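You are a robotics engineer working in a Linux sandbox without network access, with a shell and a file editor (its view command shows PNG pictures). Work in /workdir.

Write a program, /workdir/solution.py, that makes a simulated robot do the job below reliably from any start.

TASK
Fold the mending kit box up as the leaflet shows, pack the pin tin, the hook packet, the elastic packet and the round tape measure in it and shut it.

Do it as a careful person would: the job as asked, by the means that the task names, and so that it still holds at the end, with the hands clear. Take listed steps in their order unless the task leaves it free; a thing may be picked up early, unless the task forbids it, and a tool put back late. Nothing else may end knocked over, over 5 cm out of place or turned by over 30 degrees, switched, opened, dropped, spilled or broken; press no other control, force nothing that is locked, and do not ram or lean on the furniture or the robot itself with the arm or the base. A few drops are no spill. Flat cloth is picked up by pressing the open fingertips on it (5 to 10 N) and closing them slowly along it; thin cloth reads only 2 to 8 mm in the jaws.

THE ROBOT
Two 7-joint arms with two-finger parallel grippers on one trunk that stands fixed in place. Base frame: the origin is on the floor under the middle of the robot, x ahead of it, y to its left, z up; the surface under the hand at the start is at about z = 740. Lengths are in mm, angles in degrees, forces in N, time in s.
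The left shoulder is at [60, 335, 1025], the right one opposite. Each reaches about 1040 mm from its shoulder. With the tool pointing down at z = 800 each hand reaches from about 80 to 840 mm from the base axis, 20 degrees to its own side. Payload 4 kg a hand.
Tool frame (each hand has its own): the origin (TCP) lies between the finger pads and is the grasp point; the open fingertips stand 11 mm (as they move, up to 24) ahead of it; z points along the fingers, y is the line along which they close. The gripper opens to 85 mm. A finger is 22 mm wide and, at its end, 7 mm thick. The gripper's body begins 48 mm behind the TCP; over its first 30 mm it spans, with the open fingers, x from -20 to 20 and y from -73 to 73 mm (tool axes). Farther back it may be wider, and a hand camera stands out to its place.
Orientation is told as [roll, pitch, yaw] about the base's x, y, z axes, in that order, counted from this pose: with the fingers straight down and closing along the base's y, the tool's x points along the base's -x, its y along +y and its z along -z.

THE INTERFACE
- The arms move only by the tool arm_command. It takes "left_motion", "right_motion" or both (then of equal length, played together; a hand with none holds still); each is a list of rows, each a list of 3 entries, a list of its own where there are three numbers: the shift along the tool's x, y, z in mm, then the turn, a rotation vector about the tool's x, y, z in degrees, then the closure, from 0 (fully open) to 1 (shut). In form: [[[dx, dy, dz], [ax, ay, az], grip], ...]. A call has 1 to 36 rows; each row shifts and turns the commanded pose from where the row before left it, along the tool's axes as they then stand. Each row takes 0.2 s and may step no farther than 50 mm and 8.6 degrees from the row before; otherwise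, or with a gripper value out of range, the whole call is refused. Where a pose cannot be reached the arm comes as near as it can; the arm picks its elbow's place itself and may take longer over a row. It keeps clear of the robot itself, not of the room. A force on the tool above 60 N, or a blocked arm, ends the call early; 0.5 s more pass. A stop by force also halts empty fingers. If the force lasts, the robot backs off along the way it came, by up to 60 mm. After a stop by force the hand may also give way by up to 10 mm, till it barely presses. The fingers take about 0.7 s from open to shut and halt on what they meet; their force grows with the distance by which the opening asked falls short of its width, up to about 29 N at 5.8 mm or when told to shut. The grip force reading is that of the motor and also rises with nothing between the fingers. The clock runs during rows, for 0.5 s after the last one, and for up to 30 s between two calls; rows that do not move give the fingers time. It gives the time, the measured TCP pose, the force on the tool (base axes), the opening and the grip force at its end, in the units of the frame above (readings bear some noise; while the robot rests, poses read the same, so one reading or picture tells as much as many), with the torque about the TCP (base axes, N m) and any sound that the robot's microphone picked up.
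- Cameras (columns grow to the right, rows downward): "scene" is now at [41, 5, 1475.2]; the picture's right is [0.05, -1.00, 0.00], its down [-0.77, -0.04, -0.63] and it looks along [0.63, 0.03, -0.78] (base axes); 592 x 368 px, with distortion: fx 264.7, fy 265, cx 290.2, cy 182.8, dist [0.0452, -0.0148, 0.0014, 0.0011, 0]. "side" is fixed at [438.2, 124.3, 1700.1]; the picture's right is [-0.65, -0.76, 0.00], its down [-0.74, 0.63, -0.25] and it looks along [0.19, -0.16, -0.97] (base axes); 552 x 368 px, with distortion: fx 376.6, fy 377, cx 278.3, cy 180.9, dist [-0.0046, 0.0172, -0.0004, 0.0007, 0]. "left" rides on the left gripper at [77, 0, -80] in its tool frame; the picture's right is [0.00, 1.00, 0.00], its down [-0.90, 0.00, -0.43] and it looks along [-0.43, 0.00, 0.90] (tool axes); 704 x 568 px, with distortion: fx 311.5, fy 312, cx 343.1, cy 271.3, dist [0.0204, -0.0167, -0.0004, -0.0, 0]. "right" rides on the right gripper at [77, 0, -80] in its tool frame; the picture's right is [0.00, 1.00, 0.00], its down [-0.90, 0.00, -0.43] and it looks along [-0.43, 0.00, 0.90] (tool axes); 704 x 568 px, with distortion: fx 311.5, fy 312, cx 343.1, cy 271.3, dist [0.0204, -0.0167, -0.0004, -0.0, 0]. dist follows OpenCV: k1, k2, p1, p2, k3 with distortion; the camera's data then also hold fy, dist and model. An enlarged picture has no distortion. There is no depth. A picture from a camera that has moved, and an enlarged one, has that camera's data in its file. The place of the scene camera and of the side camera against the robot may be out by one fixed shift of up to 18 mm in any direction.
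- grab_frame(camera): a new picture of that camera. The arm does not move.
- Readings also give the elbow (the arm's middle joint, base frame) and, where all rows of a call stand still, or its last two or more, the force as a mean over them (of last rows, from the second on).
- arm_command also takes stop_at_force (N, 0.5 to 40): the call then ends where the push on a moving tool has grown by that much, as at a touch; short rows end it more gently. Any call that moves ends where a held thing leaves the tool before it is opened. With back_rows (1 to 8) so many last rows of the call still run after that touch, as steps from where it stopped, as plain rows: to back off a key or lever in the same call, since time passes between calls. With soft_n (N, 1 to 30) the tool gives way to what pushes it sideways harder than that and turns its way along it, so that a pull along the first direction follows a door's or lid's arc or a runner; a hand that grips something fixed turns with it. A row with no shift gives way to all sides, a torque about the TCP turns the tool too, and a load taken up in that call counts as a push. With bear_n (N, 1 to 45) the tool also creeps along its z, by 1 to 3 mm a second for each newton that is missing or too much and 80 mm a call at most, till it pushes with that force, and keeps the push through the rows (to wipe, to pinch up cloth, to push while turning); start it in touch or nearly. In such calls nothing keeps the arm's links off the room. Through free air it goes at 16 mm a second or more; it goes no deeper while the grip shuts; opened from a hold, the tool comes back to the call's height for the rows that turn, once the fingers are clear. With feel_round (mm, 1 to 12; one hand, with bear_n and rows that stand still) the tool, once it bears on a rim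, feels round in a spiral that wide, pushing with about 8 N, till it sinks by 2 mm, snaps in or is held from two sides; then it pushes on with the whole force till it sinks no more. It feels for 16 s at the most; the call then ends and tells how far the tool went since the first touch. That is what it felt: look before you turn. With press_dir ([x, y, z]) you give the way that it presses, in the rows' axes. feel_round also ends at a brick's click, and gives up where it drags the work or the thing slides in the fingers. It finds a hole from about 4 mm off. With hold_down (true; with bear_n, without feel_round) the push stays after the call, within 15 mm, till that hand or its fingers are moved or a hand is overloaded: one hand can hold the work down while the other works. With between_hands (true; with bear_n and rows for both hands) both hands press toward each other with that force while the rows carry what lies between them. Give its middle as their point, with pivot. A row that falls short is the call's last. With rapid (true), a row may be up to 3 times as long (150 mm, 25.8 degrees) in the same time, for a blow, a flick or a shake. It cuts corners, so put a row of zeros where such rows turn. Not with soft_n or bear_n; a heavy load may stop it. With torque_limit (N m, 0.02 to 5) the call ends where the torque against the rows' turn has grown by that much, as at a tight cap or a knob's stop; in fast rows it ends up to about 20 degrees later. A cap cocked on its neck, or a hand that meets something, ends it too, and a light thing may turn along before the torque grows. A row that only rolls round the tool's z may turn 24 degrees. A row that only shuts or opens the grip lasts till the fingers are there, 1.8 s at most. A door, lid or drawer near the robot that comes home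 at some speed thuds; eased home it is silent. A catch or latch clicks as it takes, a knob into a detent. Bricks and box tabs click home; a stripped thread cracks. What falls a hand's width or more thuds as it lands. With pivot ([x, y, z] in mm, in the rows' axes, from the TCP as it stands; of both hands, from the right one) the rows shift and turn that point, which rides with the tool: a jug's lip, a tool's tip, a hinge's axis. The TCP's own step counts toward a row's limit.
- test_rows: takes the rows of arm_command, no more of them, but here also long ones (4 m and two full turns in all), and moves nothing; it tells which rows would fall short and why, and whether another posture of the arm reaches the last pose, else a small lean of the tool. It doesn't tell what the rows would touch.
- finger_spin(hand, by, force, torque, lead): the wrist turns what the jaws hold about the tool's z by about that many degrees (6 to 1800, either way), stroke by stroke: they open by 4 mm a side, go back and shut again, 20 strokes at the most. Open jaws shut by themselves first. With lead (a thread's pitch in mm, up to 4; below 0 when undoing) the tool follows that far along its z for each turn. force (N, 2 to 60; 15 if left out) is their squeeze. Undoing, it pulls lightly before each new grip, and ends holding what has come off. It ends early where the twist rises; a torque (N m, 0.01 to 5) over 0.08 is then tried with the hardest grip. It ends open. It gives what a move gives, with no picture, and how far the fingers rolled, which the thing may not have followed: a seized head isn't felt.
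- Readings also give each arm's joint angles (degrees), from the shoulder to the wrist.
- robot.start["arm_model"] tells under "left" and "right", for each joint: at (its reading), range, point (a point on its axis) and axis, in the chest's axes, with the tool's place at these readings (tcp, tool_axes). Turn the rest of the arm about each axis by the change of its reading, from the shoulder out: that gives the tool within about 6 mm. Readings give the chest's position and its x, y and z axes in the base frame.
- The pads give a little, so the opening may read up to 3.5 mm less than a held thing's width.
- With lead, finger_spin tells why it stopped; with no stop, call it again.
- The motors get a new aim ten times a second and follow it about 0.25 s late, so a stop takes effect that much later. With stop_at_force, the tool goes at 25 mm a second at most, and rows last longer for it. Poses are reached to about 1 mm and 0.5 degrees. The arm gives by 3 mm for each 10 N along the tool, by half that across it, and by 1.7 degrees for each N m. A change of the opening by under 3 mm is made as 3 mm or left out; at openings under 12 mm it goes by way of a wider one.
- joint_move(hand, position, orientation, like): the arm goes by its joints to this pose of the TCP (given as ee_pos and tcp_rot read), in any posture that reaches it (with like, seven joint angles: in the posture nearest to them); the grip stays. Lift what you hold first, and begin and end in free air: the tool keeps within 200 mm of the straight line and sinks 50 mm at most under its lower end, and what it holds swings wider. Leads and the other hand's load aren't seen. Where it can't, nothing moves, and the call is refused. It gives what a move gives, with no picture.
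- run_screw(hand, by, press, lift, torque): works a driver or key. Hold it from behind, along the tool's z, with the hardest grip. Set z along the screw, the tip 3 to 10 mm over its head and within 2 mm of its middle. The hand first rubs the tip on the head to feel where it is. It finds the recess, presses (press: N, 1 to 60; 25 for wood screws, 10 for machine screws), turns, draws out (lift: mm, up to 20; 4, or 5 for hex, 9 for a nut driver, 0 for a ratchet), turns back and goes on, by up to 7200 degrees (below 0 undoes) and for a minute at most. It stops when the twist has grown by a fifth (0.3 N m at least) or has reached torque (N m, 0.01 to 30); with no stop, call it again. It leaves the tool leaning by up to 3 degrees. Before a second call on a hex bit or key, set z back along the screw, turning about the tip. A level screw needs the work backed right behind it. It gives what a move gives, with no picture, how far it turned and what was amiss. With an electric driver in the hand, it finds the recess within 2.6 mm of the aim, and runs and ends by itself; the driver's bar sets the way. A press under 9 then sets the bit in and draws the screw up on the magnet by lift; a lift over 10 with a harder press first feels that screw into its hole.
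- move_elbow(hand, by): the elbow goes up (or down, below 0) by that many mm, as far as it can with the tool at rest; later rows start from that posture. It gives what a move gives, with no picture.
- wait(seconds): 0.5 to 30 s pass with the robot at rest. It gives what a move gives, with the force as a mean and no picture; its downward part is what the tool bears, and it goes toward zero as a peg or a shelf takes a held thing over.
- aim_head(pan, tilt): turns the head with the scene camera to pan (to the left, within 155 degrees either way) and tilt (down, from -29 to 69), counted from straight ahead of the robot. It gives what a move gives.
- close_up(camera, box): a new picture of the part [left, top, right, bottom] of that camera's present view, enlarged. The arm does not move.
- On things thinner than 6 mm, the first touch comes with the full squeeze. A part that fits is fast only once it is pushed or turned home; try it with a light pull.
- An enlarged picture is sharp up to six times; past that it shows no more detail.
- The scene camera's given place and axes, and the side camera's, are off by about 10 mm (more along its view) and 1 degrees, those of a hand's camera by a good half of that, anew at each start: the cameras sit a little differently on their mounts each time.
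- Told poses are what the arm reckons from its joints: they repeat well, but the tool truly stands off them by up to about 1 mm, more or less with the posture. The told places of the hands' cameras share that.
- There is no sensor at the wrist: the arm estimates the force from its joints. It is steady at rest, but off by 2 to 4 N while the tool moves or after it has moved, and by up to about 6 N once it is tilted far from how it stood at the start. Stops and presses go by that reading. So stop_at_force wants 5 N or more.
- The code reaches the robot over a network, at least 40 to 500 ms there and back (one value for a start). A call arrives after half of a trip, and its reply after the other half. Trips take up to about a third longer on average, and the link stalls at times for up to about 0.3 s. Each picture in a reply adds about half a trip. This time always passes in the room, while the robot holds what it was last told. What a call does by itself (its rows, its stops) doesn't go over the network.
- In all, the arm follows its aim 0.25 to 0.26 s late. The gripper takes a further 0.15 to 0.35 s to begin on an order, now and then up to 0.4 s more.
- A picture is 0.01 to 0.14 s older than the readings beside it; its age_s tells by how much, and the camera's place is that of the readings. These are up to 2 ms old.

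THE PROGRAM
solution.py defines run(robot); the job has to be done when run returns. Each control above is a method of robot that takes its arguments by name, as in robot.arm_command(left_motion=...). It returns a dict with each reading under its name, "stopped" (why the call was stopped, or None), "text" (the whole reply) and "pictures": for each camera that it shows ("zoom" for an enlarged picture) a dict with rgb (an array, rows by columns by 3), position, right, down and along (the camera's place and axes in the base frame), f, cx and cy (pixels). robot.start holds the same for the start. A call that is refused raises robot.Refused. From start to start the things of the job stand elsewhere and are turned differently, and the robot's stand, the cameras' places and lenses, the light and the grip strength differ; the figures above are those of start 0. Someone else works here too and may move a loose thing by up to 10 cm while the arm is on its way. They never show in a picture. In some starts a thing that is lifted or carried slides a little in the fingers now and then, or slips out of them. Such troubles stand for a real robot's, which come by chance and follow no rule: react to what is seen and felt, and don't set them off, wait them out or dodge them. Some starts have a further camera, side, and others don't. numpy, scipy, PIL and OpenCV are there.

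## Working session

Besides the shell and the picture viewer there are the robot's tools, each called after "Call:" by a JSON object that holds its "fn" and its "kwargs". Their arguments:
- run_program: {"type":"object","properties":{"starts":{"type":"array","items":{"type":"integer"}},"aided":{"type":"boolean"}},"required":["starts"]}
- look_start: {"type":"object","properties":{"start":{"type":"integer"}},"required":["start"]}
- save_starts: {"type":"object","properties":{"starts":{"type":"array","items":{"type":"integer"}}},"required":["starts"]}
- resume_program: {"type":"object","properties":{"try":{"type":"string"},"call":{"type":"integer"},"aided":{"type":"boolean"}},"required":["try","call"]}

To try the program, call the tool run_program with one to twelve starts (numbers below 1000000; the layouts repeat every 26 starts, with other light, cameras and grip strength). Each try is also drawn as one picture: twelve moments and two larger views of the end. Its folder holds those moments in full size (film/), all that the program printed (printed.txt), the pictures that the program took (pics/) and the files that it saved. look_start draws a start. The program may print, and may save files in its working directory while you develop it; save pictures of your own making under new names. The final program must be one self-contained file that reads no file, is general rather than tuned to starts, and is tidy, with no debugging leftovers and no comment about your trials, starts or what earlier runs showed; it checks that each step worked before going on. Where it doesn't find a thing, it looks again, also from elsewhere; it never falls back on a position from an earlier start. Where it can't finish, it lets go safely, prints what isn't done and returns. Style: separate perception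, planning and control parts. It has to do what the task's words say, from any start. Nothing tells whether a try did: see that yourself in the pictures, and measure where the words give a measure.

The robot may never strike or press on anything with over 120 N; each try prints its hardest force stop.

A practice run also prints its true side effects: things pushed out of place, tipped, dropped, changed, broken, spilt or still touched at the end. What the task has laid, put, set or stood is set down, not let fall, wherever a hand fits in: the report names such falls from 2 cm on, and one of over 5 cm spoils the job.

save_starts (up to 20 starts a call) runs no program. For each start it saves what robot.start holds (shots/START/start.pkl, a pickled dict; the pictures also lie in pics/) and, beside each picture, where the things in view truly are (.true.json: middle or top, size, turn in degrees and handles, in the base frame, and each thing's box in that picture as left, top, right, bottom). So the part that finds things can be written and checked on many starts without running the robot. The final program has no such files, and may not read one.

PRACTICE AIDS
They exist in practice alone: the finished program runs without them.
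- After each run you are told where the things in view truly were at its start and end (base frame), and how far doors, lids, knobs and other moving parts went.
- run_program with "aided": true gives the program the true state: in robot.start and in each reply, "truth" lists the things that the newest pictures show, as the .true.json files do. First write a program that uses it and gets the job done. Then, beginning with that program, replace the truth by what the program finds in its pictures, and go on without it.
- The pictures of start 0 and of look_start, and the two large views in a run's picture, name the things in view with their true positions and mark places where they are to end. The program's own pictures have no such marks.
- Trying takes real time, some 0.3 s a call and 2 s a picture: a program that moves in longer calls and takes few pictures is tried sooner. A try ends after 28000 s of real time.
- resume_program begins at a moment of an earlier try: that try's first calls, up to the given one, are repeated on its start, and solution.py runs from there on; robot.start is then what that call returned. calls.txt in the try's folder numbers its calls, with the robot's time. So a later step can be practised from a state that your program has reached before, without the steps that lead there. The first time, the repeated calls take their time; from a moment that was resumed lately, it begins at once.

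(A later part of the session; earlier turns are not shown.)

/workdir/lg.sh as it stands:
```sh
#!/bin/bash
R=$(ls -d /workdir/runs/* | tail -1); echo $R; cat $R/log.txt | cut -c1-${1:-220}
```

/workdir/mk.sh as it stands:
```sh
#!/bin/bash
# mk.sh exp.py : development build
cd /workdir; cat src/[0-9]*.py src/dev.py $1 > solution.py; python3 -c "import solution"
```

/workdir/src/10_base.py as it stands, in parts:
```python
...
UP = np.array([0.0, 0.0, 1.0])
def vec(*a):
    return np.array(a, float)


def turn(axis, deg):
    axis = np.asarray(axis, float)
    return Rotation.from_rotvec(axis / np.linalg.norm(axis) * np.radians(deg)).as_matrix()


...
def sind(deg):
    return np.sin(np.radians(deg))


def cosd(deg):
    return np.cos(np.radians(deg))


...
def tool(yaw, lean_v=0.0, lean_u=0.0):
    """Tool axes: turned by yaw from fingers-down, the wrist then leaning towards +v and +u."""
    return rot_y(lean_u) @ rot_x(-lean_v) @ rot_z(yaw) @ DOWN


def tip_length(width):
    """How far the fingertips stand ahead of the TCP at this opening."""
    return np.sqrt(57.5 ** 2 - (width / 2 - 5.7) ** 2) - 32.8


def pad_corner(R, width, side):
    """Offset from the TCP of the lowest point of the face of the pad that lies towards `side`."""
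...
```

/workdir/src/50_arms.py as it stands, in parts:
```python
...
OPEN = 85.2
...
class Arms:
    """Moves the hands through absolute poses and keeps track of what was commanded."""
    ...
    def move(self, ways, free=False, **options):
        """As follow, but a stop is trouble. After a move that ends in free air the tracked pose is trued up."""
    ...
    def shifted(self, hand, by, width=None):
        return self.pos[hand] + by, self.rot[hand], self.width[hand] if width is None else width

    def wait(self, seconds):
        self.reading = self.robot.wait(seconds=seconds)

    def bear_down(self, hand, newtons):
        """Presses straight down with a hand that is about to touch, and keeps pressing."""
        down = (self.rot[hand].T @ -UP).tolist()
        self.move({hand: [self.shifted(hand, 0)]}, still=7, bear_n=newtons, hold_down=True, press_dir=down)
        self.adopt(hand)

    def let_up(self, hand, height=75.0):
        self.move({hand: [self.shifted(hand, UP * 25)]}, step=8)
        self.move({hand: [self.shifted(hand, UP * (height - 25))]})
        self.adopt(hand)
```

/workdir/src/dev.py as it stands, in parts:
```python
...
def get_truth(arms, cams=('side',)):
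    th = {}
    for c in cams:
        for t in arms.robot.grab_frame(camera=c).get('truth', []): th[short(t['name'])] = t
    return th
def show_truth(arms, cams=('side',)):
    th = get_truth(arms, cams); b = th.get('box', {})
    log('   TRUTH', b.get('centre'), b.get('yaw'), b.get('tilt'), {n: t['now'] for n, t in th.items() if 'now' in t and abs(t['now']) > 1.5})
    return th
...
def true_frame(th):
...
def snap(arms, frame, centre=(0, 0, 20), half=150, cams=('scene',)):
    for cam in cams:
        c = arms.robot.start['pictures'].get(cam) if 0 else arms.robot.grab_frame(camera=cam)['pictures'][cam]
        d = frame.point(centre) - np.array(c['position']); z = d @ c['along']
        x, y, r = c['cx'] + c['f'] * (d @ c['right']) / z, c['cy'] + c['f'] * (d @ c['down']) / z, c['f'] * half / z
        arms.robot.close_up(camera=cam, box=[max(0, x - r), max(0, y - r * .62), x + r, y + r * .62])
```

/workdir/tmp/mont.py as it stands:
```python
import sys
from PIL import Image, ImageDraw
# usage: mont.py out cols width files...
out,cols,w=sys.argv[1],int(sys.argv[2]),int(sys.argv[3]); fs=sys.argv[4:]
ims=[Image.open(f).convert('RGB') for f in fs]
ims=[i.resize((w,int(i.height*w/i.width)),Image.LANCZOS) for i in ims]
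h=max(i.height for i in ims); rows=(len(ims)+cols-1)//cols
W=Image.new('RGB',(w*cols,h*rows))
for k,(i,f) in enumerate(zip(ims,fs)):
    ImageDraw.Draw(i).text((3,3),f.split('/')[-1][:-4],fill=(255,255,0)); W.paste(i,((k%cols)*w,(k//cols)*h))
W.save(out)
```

View /workdir/tmp/a.png

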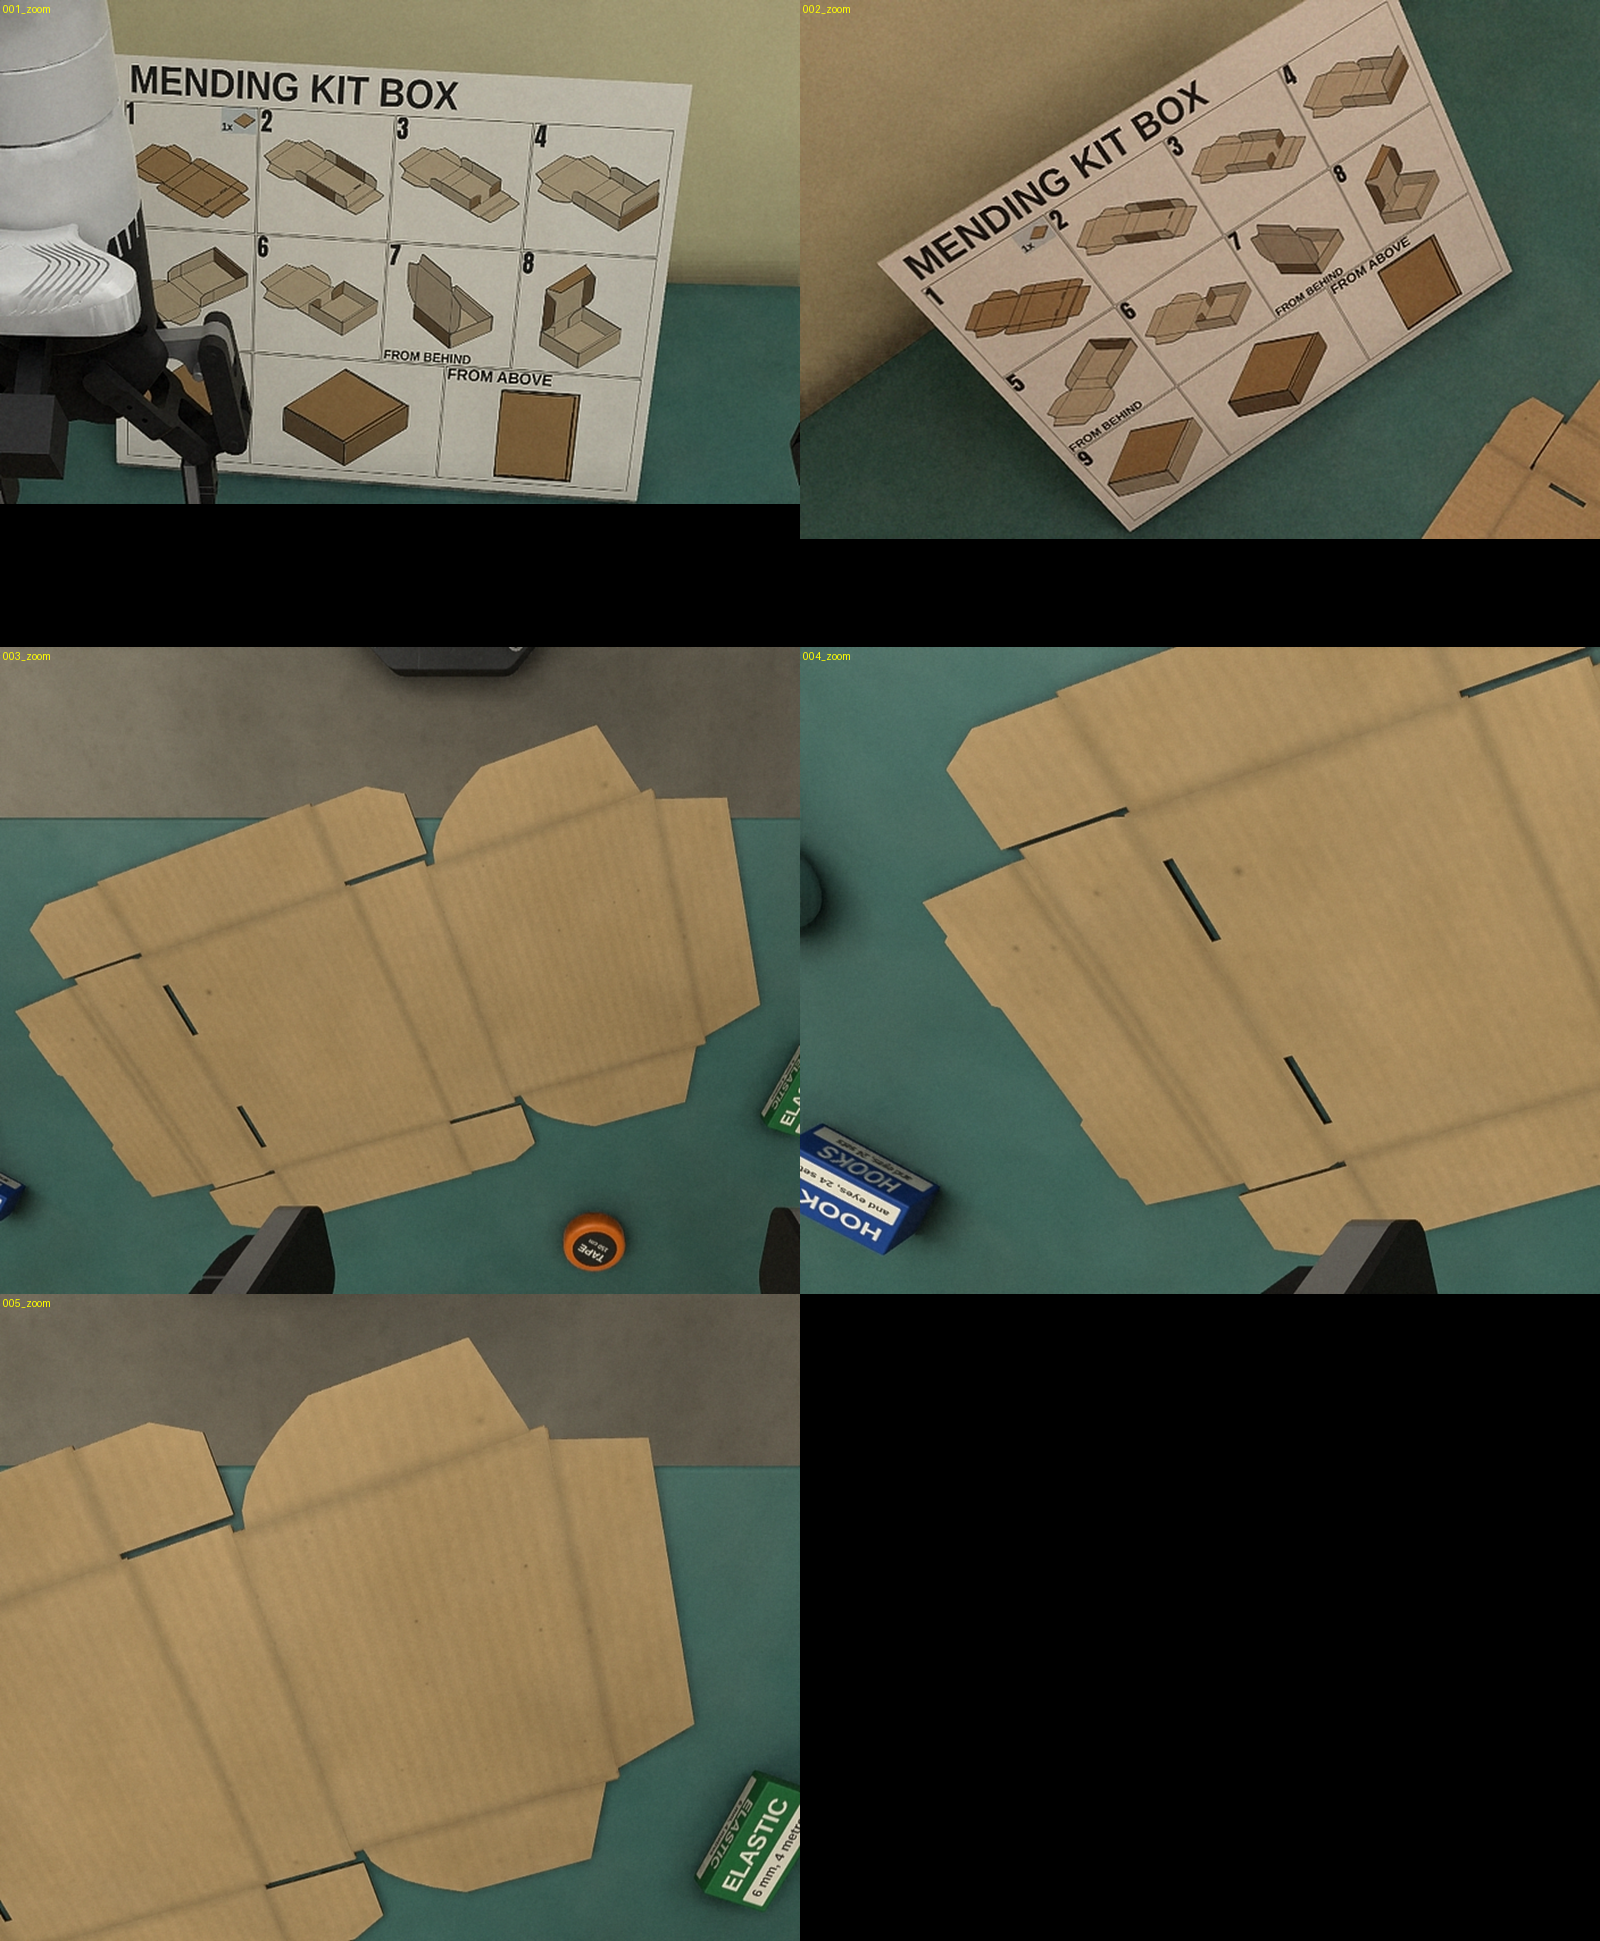

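```bash
cd /workdir && cat > src/20_model.py <<'EOF'
# ---------------------------------------------------------------- the blank
CARD = 3.0
NEAR, FAR = -1, 1


def both_sides(half):
    """A symmetric outline from its half with u > 0."""
    return half + [(-u, v) for u, v in reversed(half)]


def blank_panels():
    """name: (parent, a point on the crease, the direction away from the crease, the outline), lying flat."""
    panels = {
        "floor": (None, (0, 0), (0, 1), both_sides([(86.5, -76.5), (86.5, 76.5)])),
        "front": ("floor", (0, -76.5), (0, -1), both_sides([(86.5, -125.5), (86.5, -76.5)])),
        "rim": ("front", (0, -125.5), (0, -1), both_sides([(82, -132.2), (82, -125.5)])),
        "inner": ("rim", (0, -132.2), (0, -1),
                  both_sides([(31, -178), (33, -181), (60, -181), (62, -178), (79, -178), (82, -132.2)])),
        "back": ("floor", (0, 76.5), (0, 1), both_sides([(86.5, 76.5), (86.5, 125.5)])),
        "lid": ("back", (0, 125.5), (0, 1), both_sides([(82, 125.5), (82, 268.6)])),
        "flap": ("lid", (0, 268.6), (0, 1), both_sides([(77, 268.6), (66, 308.6)])),
    }
    for s in (NEAR, FAR):
        def mirrored(points):
            return [(s * u, v) for u, v in points[::s]]
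        panels["side", s] = ("floor", (s * 86.5, 0), (s, 0), mirrored([(86.5, -73), (135, -73), (135, 73), (86.5, 73)]))
        panels["front ear", s] = (("side", s), (s * 110, -73), (0, -1),
                                  mirrored([(88, -132), (123, -132), (132.5, -112), (132.5, -73), (88, -73)]))
        panels["back ear", s] = (("side", s), (s * 110, 73), (0, 1),
                                 mirrored([(89, 73), (133, 73), (133, 108), (123.5, 128), (89, 128)]))
        panels["wing", s] = ("lid", (s * 82, 197), (s, 0),
                             mirrored([(82, 131), (97, 137), (109, 147), (118, 160), (123, 175), (123, 244), (82, 260)]))
    return panels


PANELS = blank_panels()


def panel_pose(name, angles):
    """Rotation and shift that take a point of the flat blank to its place with the creases at these angles."""
    parent, point, out, _ = PANELS[name]
    if parent is None:
        return np.eye(3), np.zeros(3)
    R0, t0 = panel_pose(parent, angles)
    R = turn((out[1], -out[0], 0), angles.get(name, 0.0))
    pivot = vec(*point, CARD / 2)
    return R0 @ R, R0 @ (pivot - R @ pivot) + t0


def outer_face(name, spot, angles):
    """Where a spot of a panel's outer face is, and the face's normal."""
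    R, t = panel_pose(name, angles)
    return R @ vec(*spot, 0) + t, -R[:, 2]


EOF
cat > src/60_fold.py <<'EOF'
# ---------------------------------------------------------------- planning
def leaning(R, towards, deg):
    """These tool axes with the wrist leaning further towards a level direction."""
    return turn(np.cross(UP, towards), deg) @ R


def fingertip_against(point, normal, R):
    """TCP at which the shut fingertips touch a face at this point."""
    x, y, z = R.T
    stand_off = 7 * abs(normal @ x) + 6.5 * abs(normal @ y) + 4 * np.hypot(normal @ x, normal @ z)
    return point + normal * stand_off - z * (tip_length(0) - 4)


def pry_path(length, to_angle, bite):
    """(Outwards from the crease, up from the table, lean) of a pad's lowest edge that folds a flat flap.

    The pad bites on the flap's edge so that friction lifts it, then slides under it and presses it over.
    """
    r = length - bite
    lift = [(np.sqrt(length ** 2 - z ** 2) - bite, z, 5.0) for z in np.arange(0, 14.1, 2)]
    under = [(lift[-1][0] - 3 * k, 14 - 0.5 * k, 5.0 + 5 * k) for k in range(1, 5)]
    r0, a0 = np.hypot(*under[-1][:2]), np.degrees(np.arctan2(under[-1][1], under[-1][0]))
    over = []
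    for a in np.r_[a0 + 10:to_angle:10, to_angle]:
        r = np.interp(a, [a0, 80], [r0, length - 10])
        over.append((r * cosd(a) + 1.5 * sind(a), 1.5 + r * sind(a) - 1.5 * cosd(a), np.interp(a, [50, 110], [25, 0])))
    return lift, under, over


class Folder:
    def __init__(self, arms, frame):
        self.arms, self.frame = arms, frame

    def tcp(self, point, R, width):
        return (*self.frame.pose(point, R), width)

    def at(self, point, R, width, side=(0, 0, 0)):
        """The pose that puts the lowest edge of a pad at this point of the box's frame."""
        return self.tcp(np.asarray(point, float) - pad_corner(R, width, vec(*side)), R, width)

    def touching(self, name, spot, angles, R, gap=0.0):
        point, normal = outer_face(name, spot, angles)
        return self.tcp(fingertip_against(point + normal * gap, normal, R), R, 0)

    def hold(self, hand, u, v, R, newtons=36):
        self.arms.move({hand: [self.at((u, v, 90), R, 0)]}, free=True)
        self.arms.move({hand: [self.at((u, v, 12), R, 0), self.at((u, v, 3), R, 0)]}, step=20)
        self.arms.bear_down(hand, newtons)

    def fold_flat_flap(self, hand, crease, out, length, R, to_angle, width=OPEN, bite=11.0):
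        crease, out = vec(*crease, 0), vec(*out, 0)

        def pose(o, z, lean):
            return self.at(crease + out * o + UP * z, leaning(R, out, lean), width, out)

        arms = self.arms
        arms.move({hand: [pose(length + 8, 80, 5)]}, free=True)
        arms.move({hand: [pose(length + 8, 8, 5)]}, free=True)
        arms.move({hand: [pose(length + 8, -1.5, 5), pose(length - bite, -1.5, 5)]}, step=4)
        lift, under, over = pry_path(length, to_angle, bite)
        arms.move({hand: [pose(*p) for p in lift]})
        arms.move({hand: [pose(*p) for p in under]})
        show_truth(arms)
        arms.move({hand: [pose(*p) for p in over]}, step=8)
        arms.wait(5)
        show_truth(arms)
        back = [pose(*p) for p in over[:4:-2]]
        arms.move({hand: back + [pose(length * 0.5, length + 25, 5)]}, step=15, free=True)

    def fold_ear(self, hand, end, s, R, to_angle):
        name, sign = (end + " ear", s), (1 if end == "back" else -1)
        spot = (s * 114, sign * (73 + 36))

        def pose(angle, gap=0.0):
            return self.touching(name, spot, {("side", s): 90, name: angle}, R, gap)

        arms = self.arms
        p, Rb, _ = pose(-10, 14)
        arms.move({hand: [(p + UP * 50, Rb, 0)]}, free=True)
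        arms.move({hand: [(p, Rb, 0)] + [pose(a) for a in np.r_[0:to_angle:12, to_angle]]}, step=15)
        arms.wait(5)
        show_truth(arms)
        p, Rb, _ = pose(70, 5)
        arms.move({hand: [pose(a) for a in np.r_[to_angle:70:-20]] + [(p, Rb, 0), (p + UP * 50, Rb, 0)]}, step=15, free=True)


EOF
cat > exp.py <<'EOF'
def run(robot):
    arms = Arms(robot); f = true_frame(get_truth(arms, ('side', 'scene'))); k = Folder(arms, f)
    L, F = f.lid_hand, f.front_hand
    arms.move({L: [k.at((0, 60, 150), tool(90, 40), 0)], F: [k.at((0, -60, 150), tool(-90, -40), 0)]}, free=True)
    k.hold(L, 0, 30, tool(90, 40))
    for s in (-1, 1):
        k.fold_flat_flap(F, (86.5 * s, -20), (s, 0), 48.5, tool(-90, -40), 160)
        k.frame = true_frame(show_truth(arms))
    for s in (1, -1):
        k.fold_ear(F, 'front', s, tool(-90, -30), 140)
    show_truth(arms)
    snap(arms, f)
EOF
./mk.sh exp.py
```

```text
(no output)
```

Call:
{"fn": "run_program", "kwargs": {"starts": [19], "aided": true}}

```text
start 19: the program ran to its end; ended at 79 s after 41 calls; force stops 0; side effects: kit box is still touched; picture: runs/016_start19/film.png
truly, at the start (base frame, mm): mending kit box middle [567.0, 6.0, 741.0], turned -4.0 degrees; pin tin middle [607.0, -267.0, 749.0], turned -136.0 degrees; mending kit box inside top [567.0, 8.0, 743.0], turned -4.0 degrees; hook packet middle [570.0, -367.0, 749.0], turned -100.0 degrees; elastic packet middle [680.0, 417.0, 749.0], turned -139.0 degrees; round tape measure middle [546.0, 451.0, 749.0], turned 98.0 degrees; mending kit box left lid wing middle [480.0, 213.0, 741.0], turned to 0.0 degrees (shut 90.0, open 0.0); mending kit box lid middle [580.0, 203.0, 741.0], turned to 0.0 degrees (shut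 90.0, open 0.0); mending kit box lid flap middle [586.0, 295.0, 741.0], turned to 0.0 degrees (shut 90.0, open 0.0); mending kit box inner wall middle [557.0, -150.0, 741.0], turned to 0.0 degrees (shut 90.0, open 0.0); mending kit box left back ear middle [463.0, 114.0, 741.0], turned to 0.0 degrees (shut 90.0, open 0.0); mending kit box wall top middle [559.0, -122.0, 741.0], turned to -0.0 degrees (shut 90.0, open 0.0); mending kit box back wall middle [574.0, 107.0, 741.0], turned to -0.0 degrees (shut 90.0, open 0.0); mending kit box front wall middle [560.0, -95.0, 741.0], turned to -0.0 degrees (shut 90.0, open 0.0); mending kit box left front ear middle [450.0, -89.0, 741.0], turned to -0.0 degrees (shut 90.0, open 0.0); mending kit box right lid wing middle [681.0, 200.0, 741.0], turned to 0.0 degrees (shut 90.0, open 0.0)
truly, at the end (base frame, mm): mending kit box middle [584.0, 12.0, 741.0], turned 2.0 degrees; pin tin middle [607.0, -267.0, 749.0], turned -136.0 degrees; mending kit box inside top [584.0, 14.0, 743.0], turned 2.0 degrees; hook packet middle [570.0, -367.0, 749.0], turned -100.0 degrees; elastic packet middle [680.0, 417.0, 749.0], turned -139.0 degrees; round tape measure middle [546.0, 451.0, 749.0], turned 98.0 degrees; mending kit box back wall middle [580.0, 114.0, 742.0], turned to 0.2 degrees (shut 90.0, open 0.0); mending kit box left front ear middle [500.0, -93.0, 766.0], turned to 2.4 degrees (shut 90.0, open 0.0); mending kit box left side middle [495.0, 9.0, 766.0], turned to 85.4 degrees (shut 90.0, open 0.0); mending kit box left back ear middle [486.0, 109.0, 765.0], turned to -12.3 degrees (shut 90.0, open 0.0); mending kit box right side middle [695.0, 16.0, 743.0], turned to 3.7 degrees (shut 90.0, open 0.0); mending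 kit box front wall middle [587.0, -89.0, 741.0], turned to -0.0 degrees (shut 90.0, open 0.0); mending kit box wall top middle [588.0, -117.0, 742.0], turned to 0.2 degrees (shut 90.0, open 0.0); mending kit box right back ear middle [691.0, 117.0, 744.0], turned to 1.3 degrees (shut 90.0, open 0.0); mending kit box inner wall middle [589.0, -144.0, 742.0], turned to 1.3 degrees (shut 90.0, open 0.0); mending kit box lid middle [576.0, 210.0, 742.0], turned to -0.2 degrees (shut 90.0, open 0.0)
truly, parts that move: mending kit box left lid wing turns from 90 (shut) to 0 (open) degrees: 0 at the start, 0 to 0 on the way, 0 at the end; mending kit box lid turns from 90 (shut) to 0 (open) degrees: 0 at the start, -0.3 to 0 on the way, -0.2 at the end; mending kit box lid flap turns from 90 (shut) to 0 (open) degrees: 0 at the start, 0 to 0 on the way, 0 at the end; mending kit box inner wall turns from 90 (shut) to 0 (open) degrees: 0 at the start, 0 to 1.3 on the way, 1.3 at the end; mending kit box left back ear turns from 90 (shut) to 0 (open) degrees: 0 at the start, -28.1 to 0.1 on the way, -12.3 at the end; mending kit box wall top turns from 90 (shut) to 0 (open) degrees: -0 at the start, -0 to 0.7 on the way, 0.2 at the end; mending kit box back wall turns from 90 (shut) to 0 (open) degrees: -0 at the start, -0 to 0.3 on the way, 0.2 at the end; mending kit box front wall turns from 90 (shut) to 0 (open) degrees: -0 at the start, -0 to 0.1 on the way, -0 at the end
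```

```bash
cd /workdir && ./lg.sh
```

```text
/workdir/runs/016_start19
t4 l [571,74,914] e[-0.4,0.0,-0.8] F[0,0,-1] w0 r [562,-61,915] e[-0.0,-0.0,0.1] F[2,1,1] w0  
t5 l [569,43,855] e[-0.4,-0.4,0.4] F[2,1,-2] w0  
t6 l [570,44,768] e[0.5,0.5,0.1] F[1,0,0] w0  
t9 l [570,44,767] e[0.6,0.6,-0.6] F[-7,7,36] w0  
t11 r [464,-6,839] e[-0.4,0.4,0.2] F[2,0,0] w85  
t12 r [464,-5,767] e[0.3,1.3,0.2] F[1,0,0] w85  
t14 r [474,-5,758] e[-9.2,2.5,1.3] F[-10,-1,6] w86  
t16 r [478,-6,770] e[-7.6,1.5,-2.8] F[-7,-2,-2] w86  
t17 r [476,-6,781] e[-12.1,1.5,-2.3] F[-12,-2,0] w86  
   TRUTH [576.0, 6.0, 741.0] -3.0 0 {'left side': 9.7}
t22 r [560,-7,782] e[2.8,5.2,10.9] F[2,4,16] w84  
   TRUTH [576.0, 6.0, 741.0] -3.0 0 {'left side': 146.9, 'left back ear': -28.1, 'left front ear': -28.1}
t30 r [497,-7,833] e[0.3,1.5,0.5] F[2,0,0] w85  
   TRUTH [576.0, 6.0, 741.0] -3.0 0 {'left side': 85.4, 'left front ear': -12.3, 'left back ear': -12.3}
t31 r [677,-17,838] e[-0.1,1.0,-1.1] F[2,0,1] w85  
t32 r [677,-18,766] e[-0.0,0.4,-0.2] F[1,1,0] w85  
t34 r [667,-19,758] e[8.8,-1.7,1.4] F[13,2,0] w86  
t37 r [664,-20,773] e[8.0,-2.5,0.1] F[13,2,-2] w86  
t38 r [654,-17,784] e[1.4,-0.5,1.0] F[1,2,-1] w85  
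   TRUTH [571.0, 5.0, 741.0] -5.0 0 {'right side': 3.6, 'left side': 85.2, 'left back ear': -12.3, 'left front ear': -12.3}
t42 r [584,-14,770] e[0.0,0.2,-0.7] F[2,2,0] w85  
   TRUTH [571.0, 5.0, 741.0] -5.0 0 {'left side': 85.2, 'right side': 3.6, 'left back ear': -12.3, 'left front ear': -12.3}
t50 r [644,-15,832] e[-0.6,1.2,-0.1] F[1,0,1] w85  
   TRUTH [571.0, 5.0, 741.0] -5.0 0 {'right side': 3.6, 'left side': 85.2, 'left back ear': -12.3, 'left front ear': -12.3}
t52 r [678,-118,837] e[0.1,0.4,0.1] F[2,1,1] w0  
t56 r [619,-63,786] e[-0.2,0.5,-0.5] F[2,1,0] w0  
   TRUTH [571.0, 4.0, 741.0] -5.0 0 {'right side': 3.6, 'left side': 85.2, 'left back ear': -12.3, 'left front ear': -12.3}
t64 r [621,-112,837] e[0.3,0.3,0.5] F[0,1,-1] w0  
t66 r [446,-101,837] e[-0.3,-0.5,0.3] F[2,0,0] w0  
t70 r [513,-56,788] e[0.6,-0.7,1.0] F[1,0,3] w0  
   TRUTH [584.0, 14.0, 741.0] 2.0 0 {'left front ear': -1.6, 'left side': 134.6, 'left back ear': -12.3, 'right side': 3.7}
t78 r [504,-103,836] e[0.7,-0.1,-0.2] F[1,0,-1] w0  
   TRUTH [584.0, 12.0, 741.0] 2.0 0 {'left front ear': 2.4, 'left side': 85.5, 'left back ear': -12.3, 'right side': 3.7}
```

```bash
cd /workdir && cat > src/60_fold.py <<'EOF'
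# ---------------------------------------------------------------- planning
def leaning(R, towards, deg):
    """These tool axes with the wrist leaning further towards a level direction."""
    return turn(np.cross(UP, towards), deg) @ R


def fingertip_against(point, normal, R):
    """TCP at which the shut fingertips touch a face at this point."""
    x, y, z = R.T
    stand_off = 7 * abs(normal @ x) + 6.5 * abs(normal @ y) + 4 * np.hypot(normal @ x, normal @ z)
    return point + normal * stand_off - z * (tip_length(0) - 4)


def on_flap(radius, angle):
    """(Outwards from the crease, up from the table) of a point of the outer face of a flap at this angle."""
    return radius * cosd(angle) + 1.5 * sind(angle), 1.5 + radius * sind(angle) - 1.5 * cosd(angle)


class Folder:
    def __init__(self, arms, frame):
        self.arms, self.frame = arms, frame

    def tcp(self, point, R, width):
        return (*self.frame.pose(point, R), width)

    def at(self, point, R, width, side=(0, 0, 0)):
        """The pose that puts the lowest edge of a pad at this point of the box's frame."""
        return self.tcp(np.asarray(point, float) - pad_corner(R, width, vec(*side)), R, width)

    def touching(self, name, spot, angles, R, gap=0.0):
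        point, normal = outer_face(name, spot, angles)
        return self.tcp(fingertip_against(point + normal * gap, normal, R), R, 0)

    def pad(self, crease, out, R):
        """Gives poses of the outer pad from (outwards from a crease, up from the table, lean outwards, opening)."""
        crease, out = vec(*crease, 0), vec(*out, 0)
        return lambda o, z, lean, width=OPEN: self.at(crease + out * o + UP * z, leaning(R, out, lean), width, out)

    def hold(self, hand, u, v, R, newtons=36):
        self.arms.move({hand: [self.at((u, v, 90), R, 0)]}, free=True)
        self.arms.move({hand: [self.at((u, v, 12), R, 0), self.at((u, v, 3), R, 0)]}, step=20)
        self.arms.bear_down(hand, newtons)

    def pry(self, hand, pose, length, angle=32, bite=10.0):
        arms = self.arms
        arms.move({hand: [pose(length + 8, 80, 3)]}, free=True)
        arms.move({hand: [pose(length + 8, 8, 3)]}, free=True)
        arms.move({hand: [pose(length + 5, -2, 3), pose(length - bite, -2, 3)]}, step=5)
        arms.move({hand: [pose(*on_flap(length - bite, a), 3) for a in np.arange(0, angle + 1, 4)]})
        show_truth(arms)
        arms.move({hand: [pose(*on_flap(length + 10, angle), 3), pose(length + 12, 12, 25)]}, step=8, free=True)
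        show_truth(arms)

    def fold_flat_flap(self, hand, crease, out, length, R, to_angle):
        arms, pose = self.arms, self.pad(crease, out, R)
        self.pry(hand, pose, length)
        r = length - 9
        arc = [pose(*on_flap(r, a), np.interp(a, [40, 110], [25, 0])) for a in np.r_[10:to_angle:10, to_angle]]
        arms.move({hand: [pose(length + 6, 2.5, 25), pose(r, 2.5, 25)] + arc}, step=8)
        arms.wait(5)
        show_truth(arms)
        arms.move({hand: arc[:7:-2] + [pose(length * 0.5, length + 25, 5)]}, step=15, free=True)

    def fold_ear(self, hand, end, s, to_angle):
        name, sign = (end + " ear", s), (1 if end == "back" else -1)
        yaw0 = sign * (180 + 90 * s * -1) if False else sign * (180 - 90 * s)

        def pose(angle, width, up=0.0):
            R, t = panel_pose(name, {("side", s): 88, name: angle})
            point = R @ vec(s * 110, sign * (73 + 39), CARD / 2) + t
            return self.tcp(vec(*point[:2], 16 + tip_length(0) + up), tool(yaw0 + sign * s * angle), width)

        arms = self.arms
        arms.move({hand: [pose(-10, 44, 55)]}, free=True)
        arms.move({hand: [pose(-10, 44)]}, step=15)
        arms.move({hand: [pose(-10, 0)]})
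        arms.move({hand: [pose(a, 0) for a in np.r_[-3:to_angle:7, to_angle]]})
        arms.wait(5)
        show_truth(arms)
        arms.move({hand: [pose(a, 0) for a in np.r_[to_angle:82:-7, 82]]})
        arms.move({hand: [pose(82, 24)]})
        arms.move({hand: [pose(82, 24, 55)]}, step=20, free=True)

    def curl_front(self, hand):
        arms, R = self.arms, tool(-180)
        pose = self.pad((0, -129), (0, -1), R)
        self.pry(hand, pose, 49, angle=44)
        way = [pose(55, 2.5, 25, 70), pose(38, 2.5, 25, 70)]
        states = [(6, 6, 6), (15, 9, 8), (24, 12, 10), (34, 18, 15), (42, 23, 20), (51, 35, 30), (51, 45, 40), (48, 55, 50), (44, 65, 60), (42, 76, 72)]
        for k, (f, r, i) in enumerate(states):
            point, _ = outer_face("inner", (0, -132.2 - np.interp(k, [0, 6], [35, 30])), {"front": f, "rim": r, "inner": i})
            way.append(pose(-129 - point[1], point[2], 25, 70))
        arms.move({hand: way}, step=8)
        arms.wait(5)
        show_truth(arms)
        arms.move({hand: way[:6:-1] + [pose(30, 85, 25, 70), pose(40, 60, 45, OPEN)]}, step=15, free=True)
        show_truth(arms)

    def lock_front(self, hand):
        arms = self.arms
        pose = self.pad((0, -76.5), (0, -1), tool(-180))
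        arms.move({hand: [pose(85, 8, 45), pose(37, 7, 45)]}, step=15, free=True)
        arms.move({hand: [pose(*on_flap(37, a), 45) for a in np.r_[15:91:7.5]] + [pose(-2, 38, 45)]})
        show_truth(arms)
        arms.move({hand: [pose(-2, 38, 45, 50)]}, step=2)
        snap(arms, self.frame, cams=('scene',))
        arms.move({hand: [pose(-1, 38, 20, 44), pose(0, 33, 0, 38), pose(0.5, 20, 0, 30)]}, step=4, swing=4)
        show_truth(arms)
        arms.move({hand: [pose(1, 15, 0, w) for w in (26, 22, 18, 14, 10)]}, still=2)
        p, R, _ = pose(1.5, 15, 0, 10)
        arms.move({hand: [(p, R, 0)]})
        show_truth(arms)


EOF
cat > exp.py <<'EOF'
def run(robot):
    arms = Arms(robot); f = true_frame(get_truth(arms, ('side', 'scene'))); k = Folder(arms, f)
    L, F = f.lid_hand, f.front_hand
    arms.move({L: [k.at((0, 60, 150), tool(90, 40), 0)], F: [k.at((0, -60, 150), tool(-90, -40), 0)]}, free=True)
    k.hold(L, 0, 60, tool(90, 40))
    for s in (-1, 1):
        k.fold_flat_flap(F, (86.5 * s, 12), (s, 0), 48.5, tool(-90, -40), 162)
        k.frame = true_frame(show_truth(arms))
    arms.move({F: [k.at((100, -110, 120), tool(-90), 44)]}, free=True)
    for s in (1, -1):
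        k.fold_ear(F, 'front', s, 142)
        k.frame = true_frame(show_truth(arms))
    snap(arms, f)
    arms.move({F: [k.at((0, -150, 120), tool(-180), OPEN)]}, free=True)
    arms.let_up(L)
    k.hold(L, 0, 30, tool(90, 40))
    k.frame = true_frame(show_truth(arms))
    k.curl_front(F)
    snap(arms, f)
    k.frame = true_frame(show_truth(arms))
    k.lock_front(F)
    arms.move({F: [arms.shifted(F, 0, 30)]})
    arms.move({F: [arms.shifted(F, UP * 80)]})
    show_truth(arms)
    snap(arms, f)
EOF
./mk.sh exp.py
```

```text
(no output)
```

Call:
{"fn": "run_program", "kwargs": {"starts": [19], "aided": true}}

```text
start 19: the program ran to its end; ended at 155 s after 91 calls; force stops 0; side effects: kit box is still touched; kit box inner is still touched; picture: runs/017_start19/film.png
truly, at the start (base frame, mm): mending kit box middle [567.0, 6.0, 741.0], turned -4.0 degrees; pin tin middle [607.0, -267.0, 749.0], turned -136.0 degrees; mending kit box inside top [567.0, 8.0, 743.0], turned -4.0 degrees; hook packet middle [570.0, -367.0, 749.0], turned -100.0 degrees; elastic packet middle [680.0, 417.0, 749.0], turned -139.0 degrees; round tape measure middle [546.0, 451.0, 749.0], turned 98.0 degrees; mending kit box left lid wing middle [480.0, 213.0, 741.0], turned to 0.0 degrees (shut 90.0, open 0.0); mending kit box lid middle [580.0, 203.0, 741.0], turned to 0.0 degrees (shut 90.0, open 0.0); mending kit box lid flap middle [586.0, 295.0, 741.0], turned to 0.0 degrees (shut 90.0, open 0.0); mending kit box inner wall middle [557.0, -150.0, 741.0], turned to 0.0 degrees (shut 90.0, open 0.0); mending kit box left back ear middle [463.0, 114.0, 741.0], turned to 0.0 degrees (shut 90.0, open 0.0); mending kit box wall top middle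 [559.0, -122.0, 741.0], turned to -0.0 degrees (shut 90.0, open 0.0); mending kit box back wall middle [574.0, 107.0, 741.0], turned to -0.0 degrees (shut 90.0, open 0.0); mending kit box front wall middle [560.0, -95.0, 741.0], turned to -0.0 degrees (shut 90.0, open 0.0); mending kit box left front ear middle [450.0, -89.0, 741.0], turned to -0.0 degrees (shut 90.0, open 0.0); mending kit box right lid wing middle [681.0, 200.0, 741.0], turned to 0.0 degrees (shut 90.0, open 0.0)
truly, at the end (base frame, mm): mending kit box middle [571.0, 4.0, 741.0], turned -5.0 degrees; pin tin middle [607.0, -267.0, 749.0], turned -136.0 degrees; mending kit box inside top [571.0, 6.0, 743.0], turned -5.0 degrees; hook packet middle [570.0, -367.0, 749.0], turned -100.0 degrees; elastic packet middle [680.0, 417.0, 749.0], turned -139.0 degrees; round tape measure middle [546.0, 451.0, 749.0], turned 98.0 degrees; mending kit box inner wall middle [564.0, -80.0, 821.0], turned to 12.5 degrees (shut 90.0, open 0.0); mending kit box wall top middle [564.0, -82.0, 793.0], turned to 2.3 degrees (shut 90.0, open 0.0); mending kit box back wall middle [580.0, 105.0, 741.0], turned to 0.0 degrees (shut 90.0, open 0.0); mending kit box front wall middle [564.0, -77.0, 766.0], turned to 79.3 degrees (shut 90.0, open 0.0); mending kit box right side middle [661.0, -4.0, 766.0], turned to 80.7 degrees (shut 90.0, open 0.0); mending kit box left side middle [481.0, 12.0, 766.0], turned to 81.3 degrees (shut 90.0, open 0.0); mending kit box left front ear middle [504.0, -65.0, 770.0], turned to 87.4 degrees (shut 90.0, open 0.0); mending kit box right front ear middle [626.0, -76.0, 770.0], turned to 87.3 degrees (shut 90.0, open 0.0); mending kit box right back ear middle [675.0, 96.0,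 765.0], turned to -9.6 degrees (shut 90.0, open 0.0); mending kit box left back ear middle [485.0, 112.0, 765.0], turned to -12.5 degrees (shut 90.0, open 0.0)
truly, parts that move: mending kit box left lid wing turns from 90 (shut) to 0 (open) degrees: 0 at the start, 0 to 0 on the way, -0 at the end; mending kit box lid turns from 90 (shut) to 0 (open) degrees: 0 at the start, -0.1 to 0 on the way, 0 at the end; mending kit box lid flap turns from 90 (shut) to 0 (open) degrees: 0 at the start, 0 to 0 on the way, 0 at the end; mending kit box inner wall turns from 90 (shut) to 0 (open) degrees: 0 at the start, 0 to 25.3 on the way, 12.5 at the end; mending kit box left back ear turns from 90 (shut) to 0 (open) degrees: 0 at the start, -29 to 0 on the way, -12.5 at the end; mending kit box wall top turns from 90 (shut) to 0 (open) degrees: -0 at the start, -6.4 to 16.5 on the way, 2.3 at the end; mending kit box back wall turns from 90 (shut) to 0 (open) degrees: -0 at the start, -0 to 0.1 on the way, 0 at the end; mending kit box front wall turns from 90 (shut) to 0 (open) degrees: -0 at the start, -0 to 92.3 on the way, 79.3 at the end
```

```bash
cd /workdir && ./lg.sh
```

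```text
/workdir/runs/017_start19
t4 l [571,74,915] e[-0.3,0.1,-0.1] F[0,0,-2] w0 r [563,-60,915] e[0.1,0.6,0.1] F[2,1,1] w0  
t5 l [571,74,855] e[-0.6,-0.2,-0.1] F[2,0,-2] w0  
t6 l [571,74,768] e[-0.5,0.2,0.1] F[0,0,0] w0  
t9 l [572,74,767] e[0.3,-0.1,-0.6] F[-9,6,36] w0  
t11 r [467,27,838] e[0.5,0.8,0.4] F[1,0,0] w85  
t12 r [467,26,765] e[-0.1,0.2,-0.4] F[1,2,0] w85  
t14 r [477,27,757] e[-7.9,1.9,1.8] F[-8,0,6] w86  
t16 r [483,26,775] e[-7.0,1.2,-2.5] F[-6,0,-1] w86  
   TRUTH [571.0, 5.0, 741.0] -4.0 0 {'left side': 21.0}
t18 r [453,27,784] e[0.0,0.5,0.1] F[3,1,2] w85  
   TRUTH [571.0, 5.0, 741.0] -4.0 0 {'left side': 4.0}
t24 r [559,21,778] e[-1.7,1.3,8.4] F[-5,-1,17] w86  
   TRUTH [572.0, 5.0, 741.0] -4.0 0 {'left side': 147.1, 'left back ear': -29.0, 'left front ear': -29.0}
t32 r [499,24,832] e[0.6,0.4,0.0] F[1,1,0] w85  
   TRUTH [572.0, 4.0, 741.0] -4.0 0 {'left side': 85.5, 'left back ear': -12.5, 'left front ear': -12.5}
t34 r [674,12,836] e[-0.3,0.8,-1.2] F[0,1,0] w85  
t35 r [674,12,765] e[0.3,1.4,-0.3] F[1,1,0] w85  
t36 r [665,11,758] e[9.0,-1.1,2.4] F[14,3,1] w86  
t39 r [659,10,779] e[8.1,-2.0,1.3] F[12,1,0] w86  
   TRUTH [570.0, 4.0, 741.0] -4.0 0 {'right side': 27.1, 'left back ear': -12.5, 'left side': 85.4}
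t41 r [687,11,783] e[0.0,1.3,-0.3] F[1,0,1] w85  
   TRUTH [570.0, 4.0, 741.0] -4.0 0 {'right side': 7.6, 'left back ear': -12.5, 'left side': 85.4}
t47 r [586,18,780] e[6.1,0.6,9.6] F[5,1,13] w86  
   TRUTH [570.0, 4.0, 741.0] -4.0 0 {'right side': 145.2, 'right back ear': -24.9, 'left back ear': -12.5, 'left side': 85.4, 'right front ear': -24.9, 'left front ear': -12.5}
t55 r [642,14,832] e[0.3,1.1,0.3] F[1,1,-1] w85  
   TRUTH [570.0, 4.0, 741.0] -4.0 0 {'right side': 84.3, 'right back ear': -9.6, 'left back ear': -12.5, 'left side': 85.4, 'right front ear': -9.6}
t57 r [662,-113,882] e[0.1,0.8,-0.2] F[0,1,0] w44  
t58 r [656,-113,835] e[0.3,1.5,-0.6] F[0,0,0] w44  
t59 r [655,-116,780] e[-0.8,-0.9,-0.2] F[0,1,1] w44  
t61 r [655,-115,780] e[-0.7,-0.4,0.1] F[0,1,1] w3  
t66 r [630,-44,780] e[-0.2,-0.1,0.1] F[-1,0,0] w3  
   TRUTH [571.0, 3.0, 741.0] -5.0 0 {'right front ear': 142.2, 'right side': 89.8, 'right back ear': -9.6, 'left back ear': -12.5, 'left side': 85.4}
t75 r [612,-78,780] e[-0.3,-0.2,-0.1] F[1,3,0] w3  
t76 r [612,-78,781] e[-1.1,0.7,0.6] F[0,2,0] w24  
t78 r [612,-78,835] e[-0.8,0.2,-0.2] F[0,2,-1] w24  
   TRUTH [571.0, 3.0, 741.0] -5.0 0 {'right front ear': 82.6, 'right back ear': -9.6, 'left back ear': -12.5, 'left side': 85.4, 'right side': 84.6}
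t82 r [467,-100,836] e[-1.4,0.9,0.2] F[1,2,0] w43  
t84 r [469,-101,780] e[0.5,-0.2,-0.4] F[2,0,-1] w43  
t85 r [469,-100,781] e[0.8,0.5,0.9] F[2,2,1] w3  
t90 r [506,-34,781] e[1.0,0.0,0.4] F[2,-3,4] w3  
   TRUTH [571.0, 3.0, 741.0] -5.0 0 {'left front ear': 142.7, 'left side': 90.5, 'left back ear': -12.5, 'right back ear': -9.6, 'right side': 84.6, 'right front ear': 82.6}
t98 r [517,-70,781] e[1.0,0.7,0.6] F[4,1,2] w3  
t100 r [517,-71,780] e[0.5,0.5,-0.0] F[1,1,1] w24  
t101 r [517,-71,836] e[1.0,0.5,0.1] F[0,0,0] w24  
   TRUTH [571.0, 3.0, 741.0] -5.0 0 {'left front ear': 82.6, 'right back ear': -9.6, 'left back ear': -12.5, 'left side': 85.8, 'right side': 84.6, 'right front ear': 82.6}
t102 r [560,-146,872] e[1.6,0.6,0.7] F[0,1,-1] w85  
t104 l [571,74,770] e[-0.6,-0.1,-22.3] F[1,0,-4] w0  
t105 l [571,72,821] e[-0.6,-1.3,-21.5] F[0,0,-2] w0  
t106 l [574,41,855] e[0.3,-0.1,-0.4] F[1,1,-4] w0  
t107 l [574,42,768] e[0.3,0.8,0.1] F[1,-2,1] w0  
t109 l [575,41,767] e[0.8,0.4,-0.7] F[-9,7,36] w0  
   TRUTH [568.0, 5.0, 741.0] -5.0 0 {'right side': 84.5, 'left side': 85.7, 'right back ear': -9.6, 'left back ear': -12.5, 'right front ear': 82.6, 'left front ear': 82.6}
t110 r [556,-138,833] e[-0.2,0.2,-0.8] F[-1,0,-1] w85  
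t111 r [557,-139,761] e[-0.1,-0.1,-0.4] F[0,1,0] w85  
t113 r [558,-132,752] e[0.2,-11.0,1.0] F[-1,-12,6] w86  
t116 r [560,-122,781] e[0.6,-11.1,0.2] F[-2,-13,5] w86  
   TRUTH [569.0, 5.0, 741.0] -5.0 0 {'inner wall': 20.5, 'wall top': 15.0, 'right front ear': 82.6, 'left front ear': 82.6, 'right side': 84.5, 'left side': 85.7, 'right back ear': -9.6, 'left back ear': -12.5}
t119 r [556,-153,779] e[0.4,-2.0,-1.1] F[1,2,0] w85  
   TRUTH [569.0, 5.0, 741.0] -5.0 0 {'inner wall': 4.8, 'right side': 84.5, 'left side': 85.7, 'left front ear': 82.6, 'right front ear': 82.6, 'right back ear': -9.6, 'left back ear': -12.5}
t126 r [564,-50,806] e[0.2,-0.5,-0.3] F[2,-2,2] w70  
   TRUTH [570.0, 5.0, 741.0] -5.0 0 {'wall top': 2.5, 'inner wall': 6.6, 'front wall': 84.1, 'left front ear': 88.6, 'right front ear': 88.5, 'right side': 82.5, 'left side': 83.3, 'right back ear': -9.6, 'left back ear'
t135 r [556,-141,838] e[-0.5,0.5,-0.0] F[2,2,0] w85  
   TRUTH [570.0, 4.0, 741.0] -5.0 0 {'inner wall': 6.5, 'wall top': 2.4, 'right side': 82.5, 'front wall': 46.4, 'left side': 83.3, 'right back ear': -9.6, 'left front ear': 83.2, 'right front ear': 83.0, 'left back ear'
   TRUTH [570.0, 4.0, 741.0] -5.0 0 {'inner wall': 6.4, 'wall top': 2.4, 'right side': 82.5, 'front wall': 46.4, 'left side': 83.3, 'right back ear': -9.6, 'left front ear': 83.2, 'right front ear': 83.0, 'left back ear'
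t137 r [562,-88,789] e[-0.0,-1.6,3.6] F[1,-5,9] w85  
t140 r [566,-49,812] e[-0.1,-1.2,-3.9] F[0,-5,2] w85  
   TRUTH [571.0, 4.0, 741.0] -5.0 0 {'inner wall': 8.5, 'front wall': 90.6, 'left front ear': 91.2, 'right front ear': 91.0, 'right side': 81.4, 'left side': 82.2, 'right back ear': -9.6, 'left back ear': -12.5}
t143 r [564,-68,807] e[0.3,-0.5,-3.7] F[1,-4,3] w52  
t147 r [566,-57,794] e[1.1,0.8,9.8] F[-6,-6,23] w32  
   TRUTH [571.0, 4.0, 741.0] -5.0 0 {'wall top': 2.7, 'inner wall': 13.7, 'front wall': 90.8, 'right front ear': 92.1, 'left front ear': 92.3, 'right side': 81.0, 'left side': 81.7, 'right back ear': -9.6, 'left back ear
t149 r [566,-66,795] e[1.5,1.8,15.7] F[-10,-8,33] w12  
t150 r [565,-70,796] e[1.5,-1.9,15.8] F[-8,-11,37] w3  
   TRUTH [571.0, 4.0, 741.0] -5.0 0 {'wall top': -6.2, 'inner wall': 3.2, 'front wall': 92.2, 'right front ear': 103.2, 'left front ear': 104.3, 'right side': 80.7, 'left side': 81.3, 'right back ear': -9.6, 'left back e
t153 r [566,-71,797] e[1.8,-2.6,17.1] F[0,0,1] w30  
t154 r [563,-66,856] e[-0.6,2.9,-3.7] F[0,0,-1] w30  
   TRUTH [571.0, 4.0, 741.0] -5.0 0 {'inner wall': 12.5, 'wall top': 2.3, 'front wall': 79.4, 'right side': 80.7, 'left side': 81.3, 'left front ear': 87.4, 'right front ear': 87.3, 'right back ear': -9.6, 'left back ear
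```

```bash
cd /workdir && sed -n 58,72p runs/017_start19/calls.txt | cut -c1-150; python3 tmp/mont.py tmp/a.png 2 600 runs/017_start19/pics/*zoom.png
```

```text
58 107.2 s arm_command
59 109.4 s arm_command
60 109.5 s grab_frame
61 110.4 s arm_command
62 111.4 s arm_command
63 113.3 s arm_command
64 116.3 s arm_command
65 116.3 s grab_frame
66 119.1 s arm_command
67 119.2 s grab_frame
68 125.8 s arm_command
69 131.3 s wait
70 131.4 s grab_frame
71 134.6 s arm_command
72 134.7 s grab_frame
```

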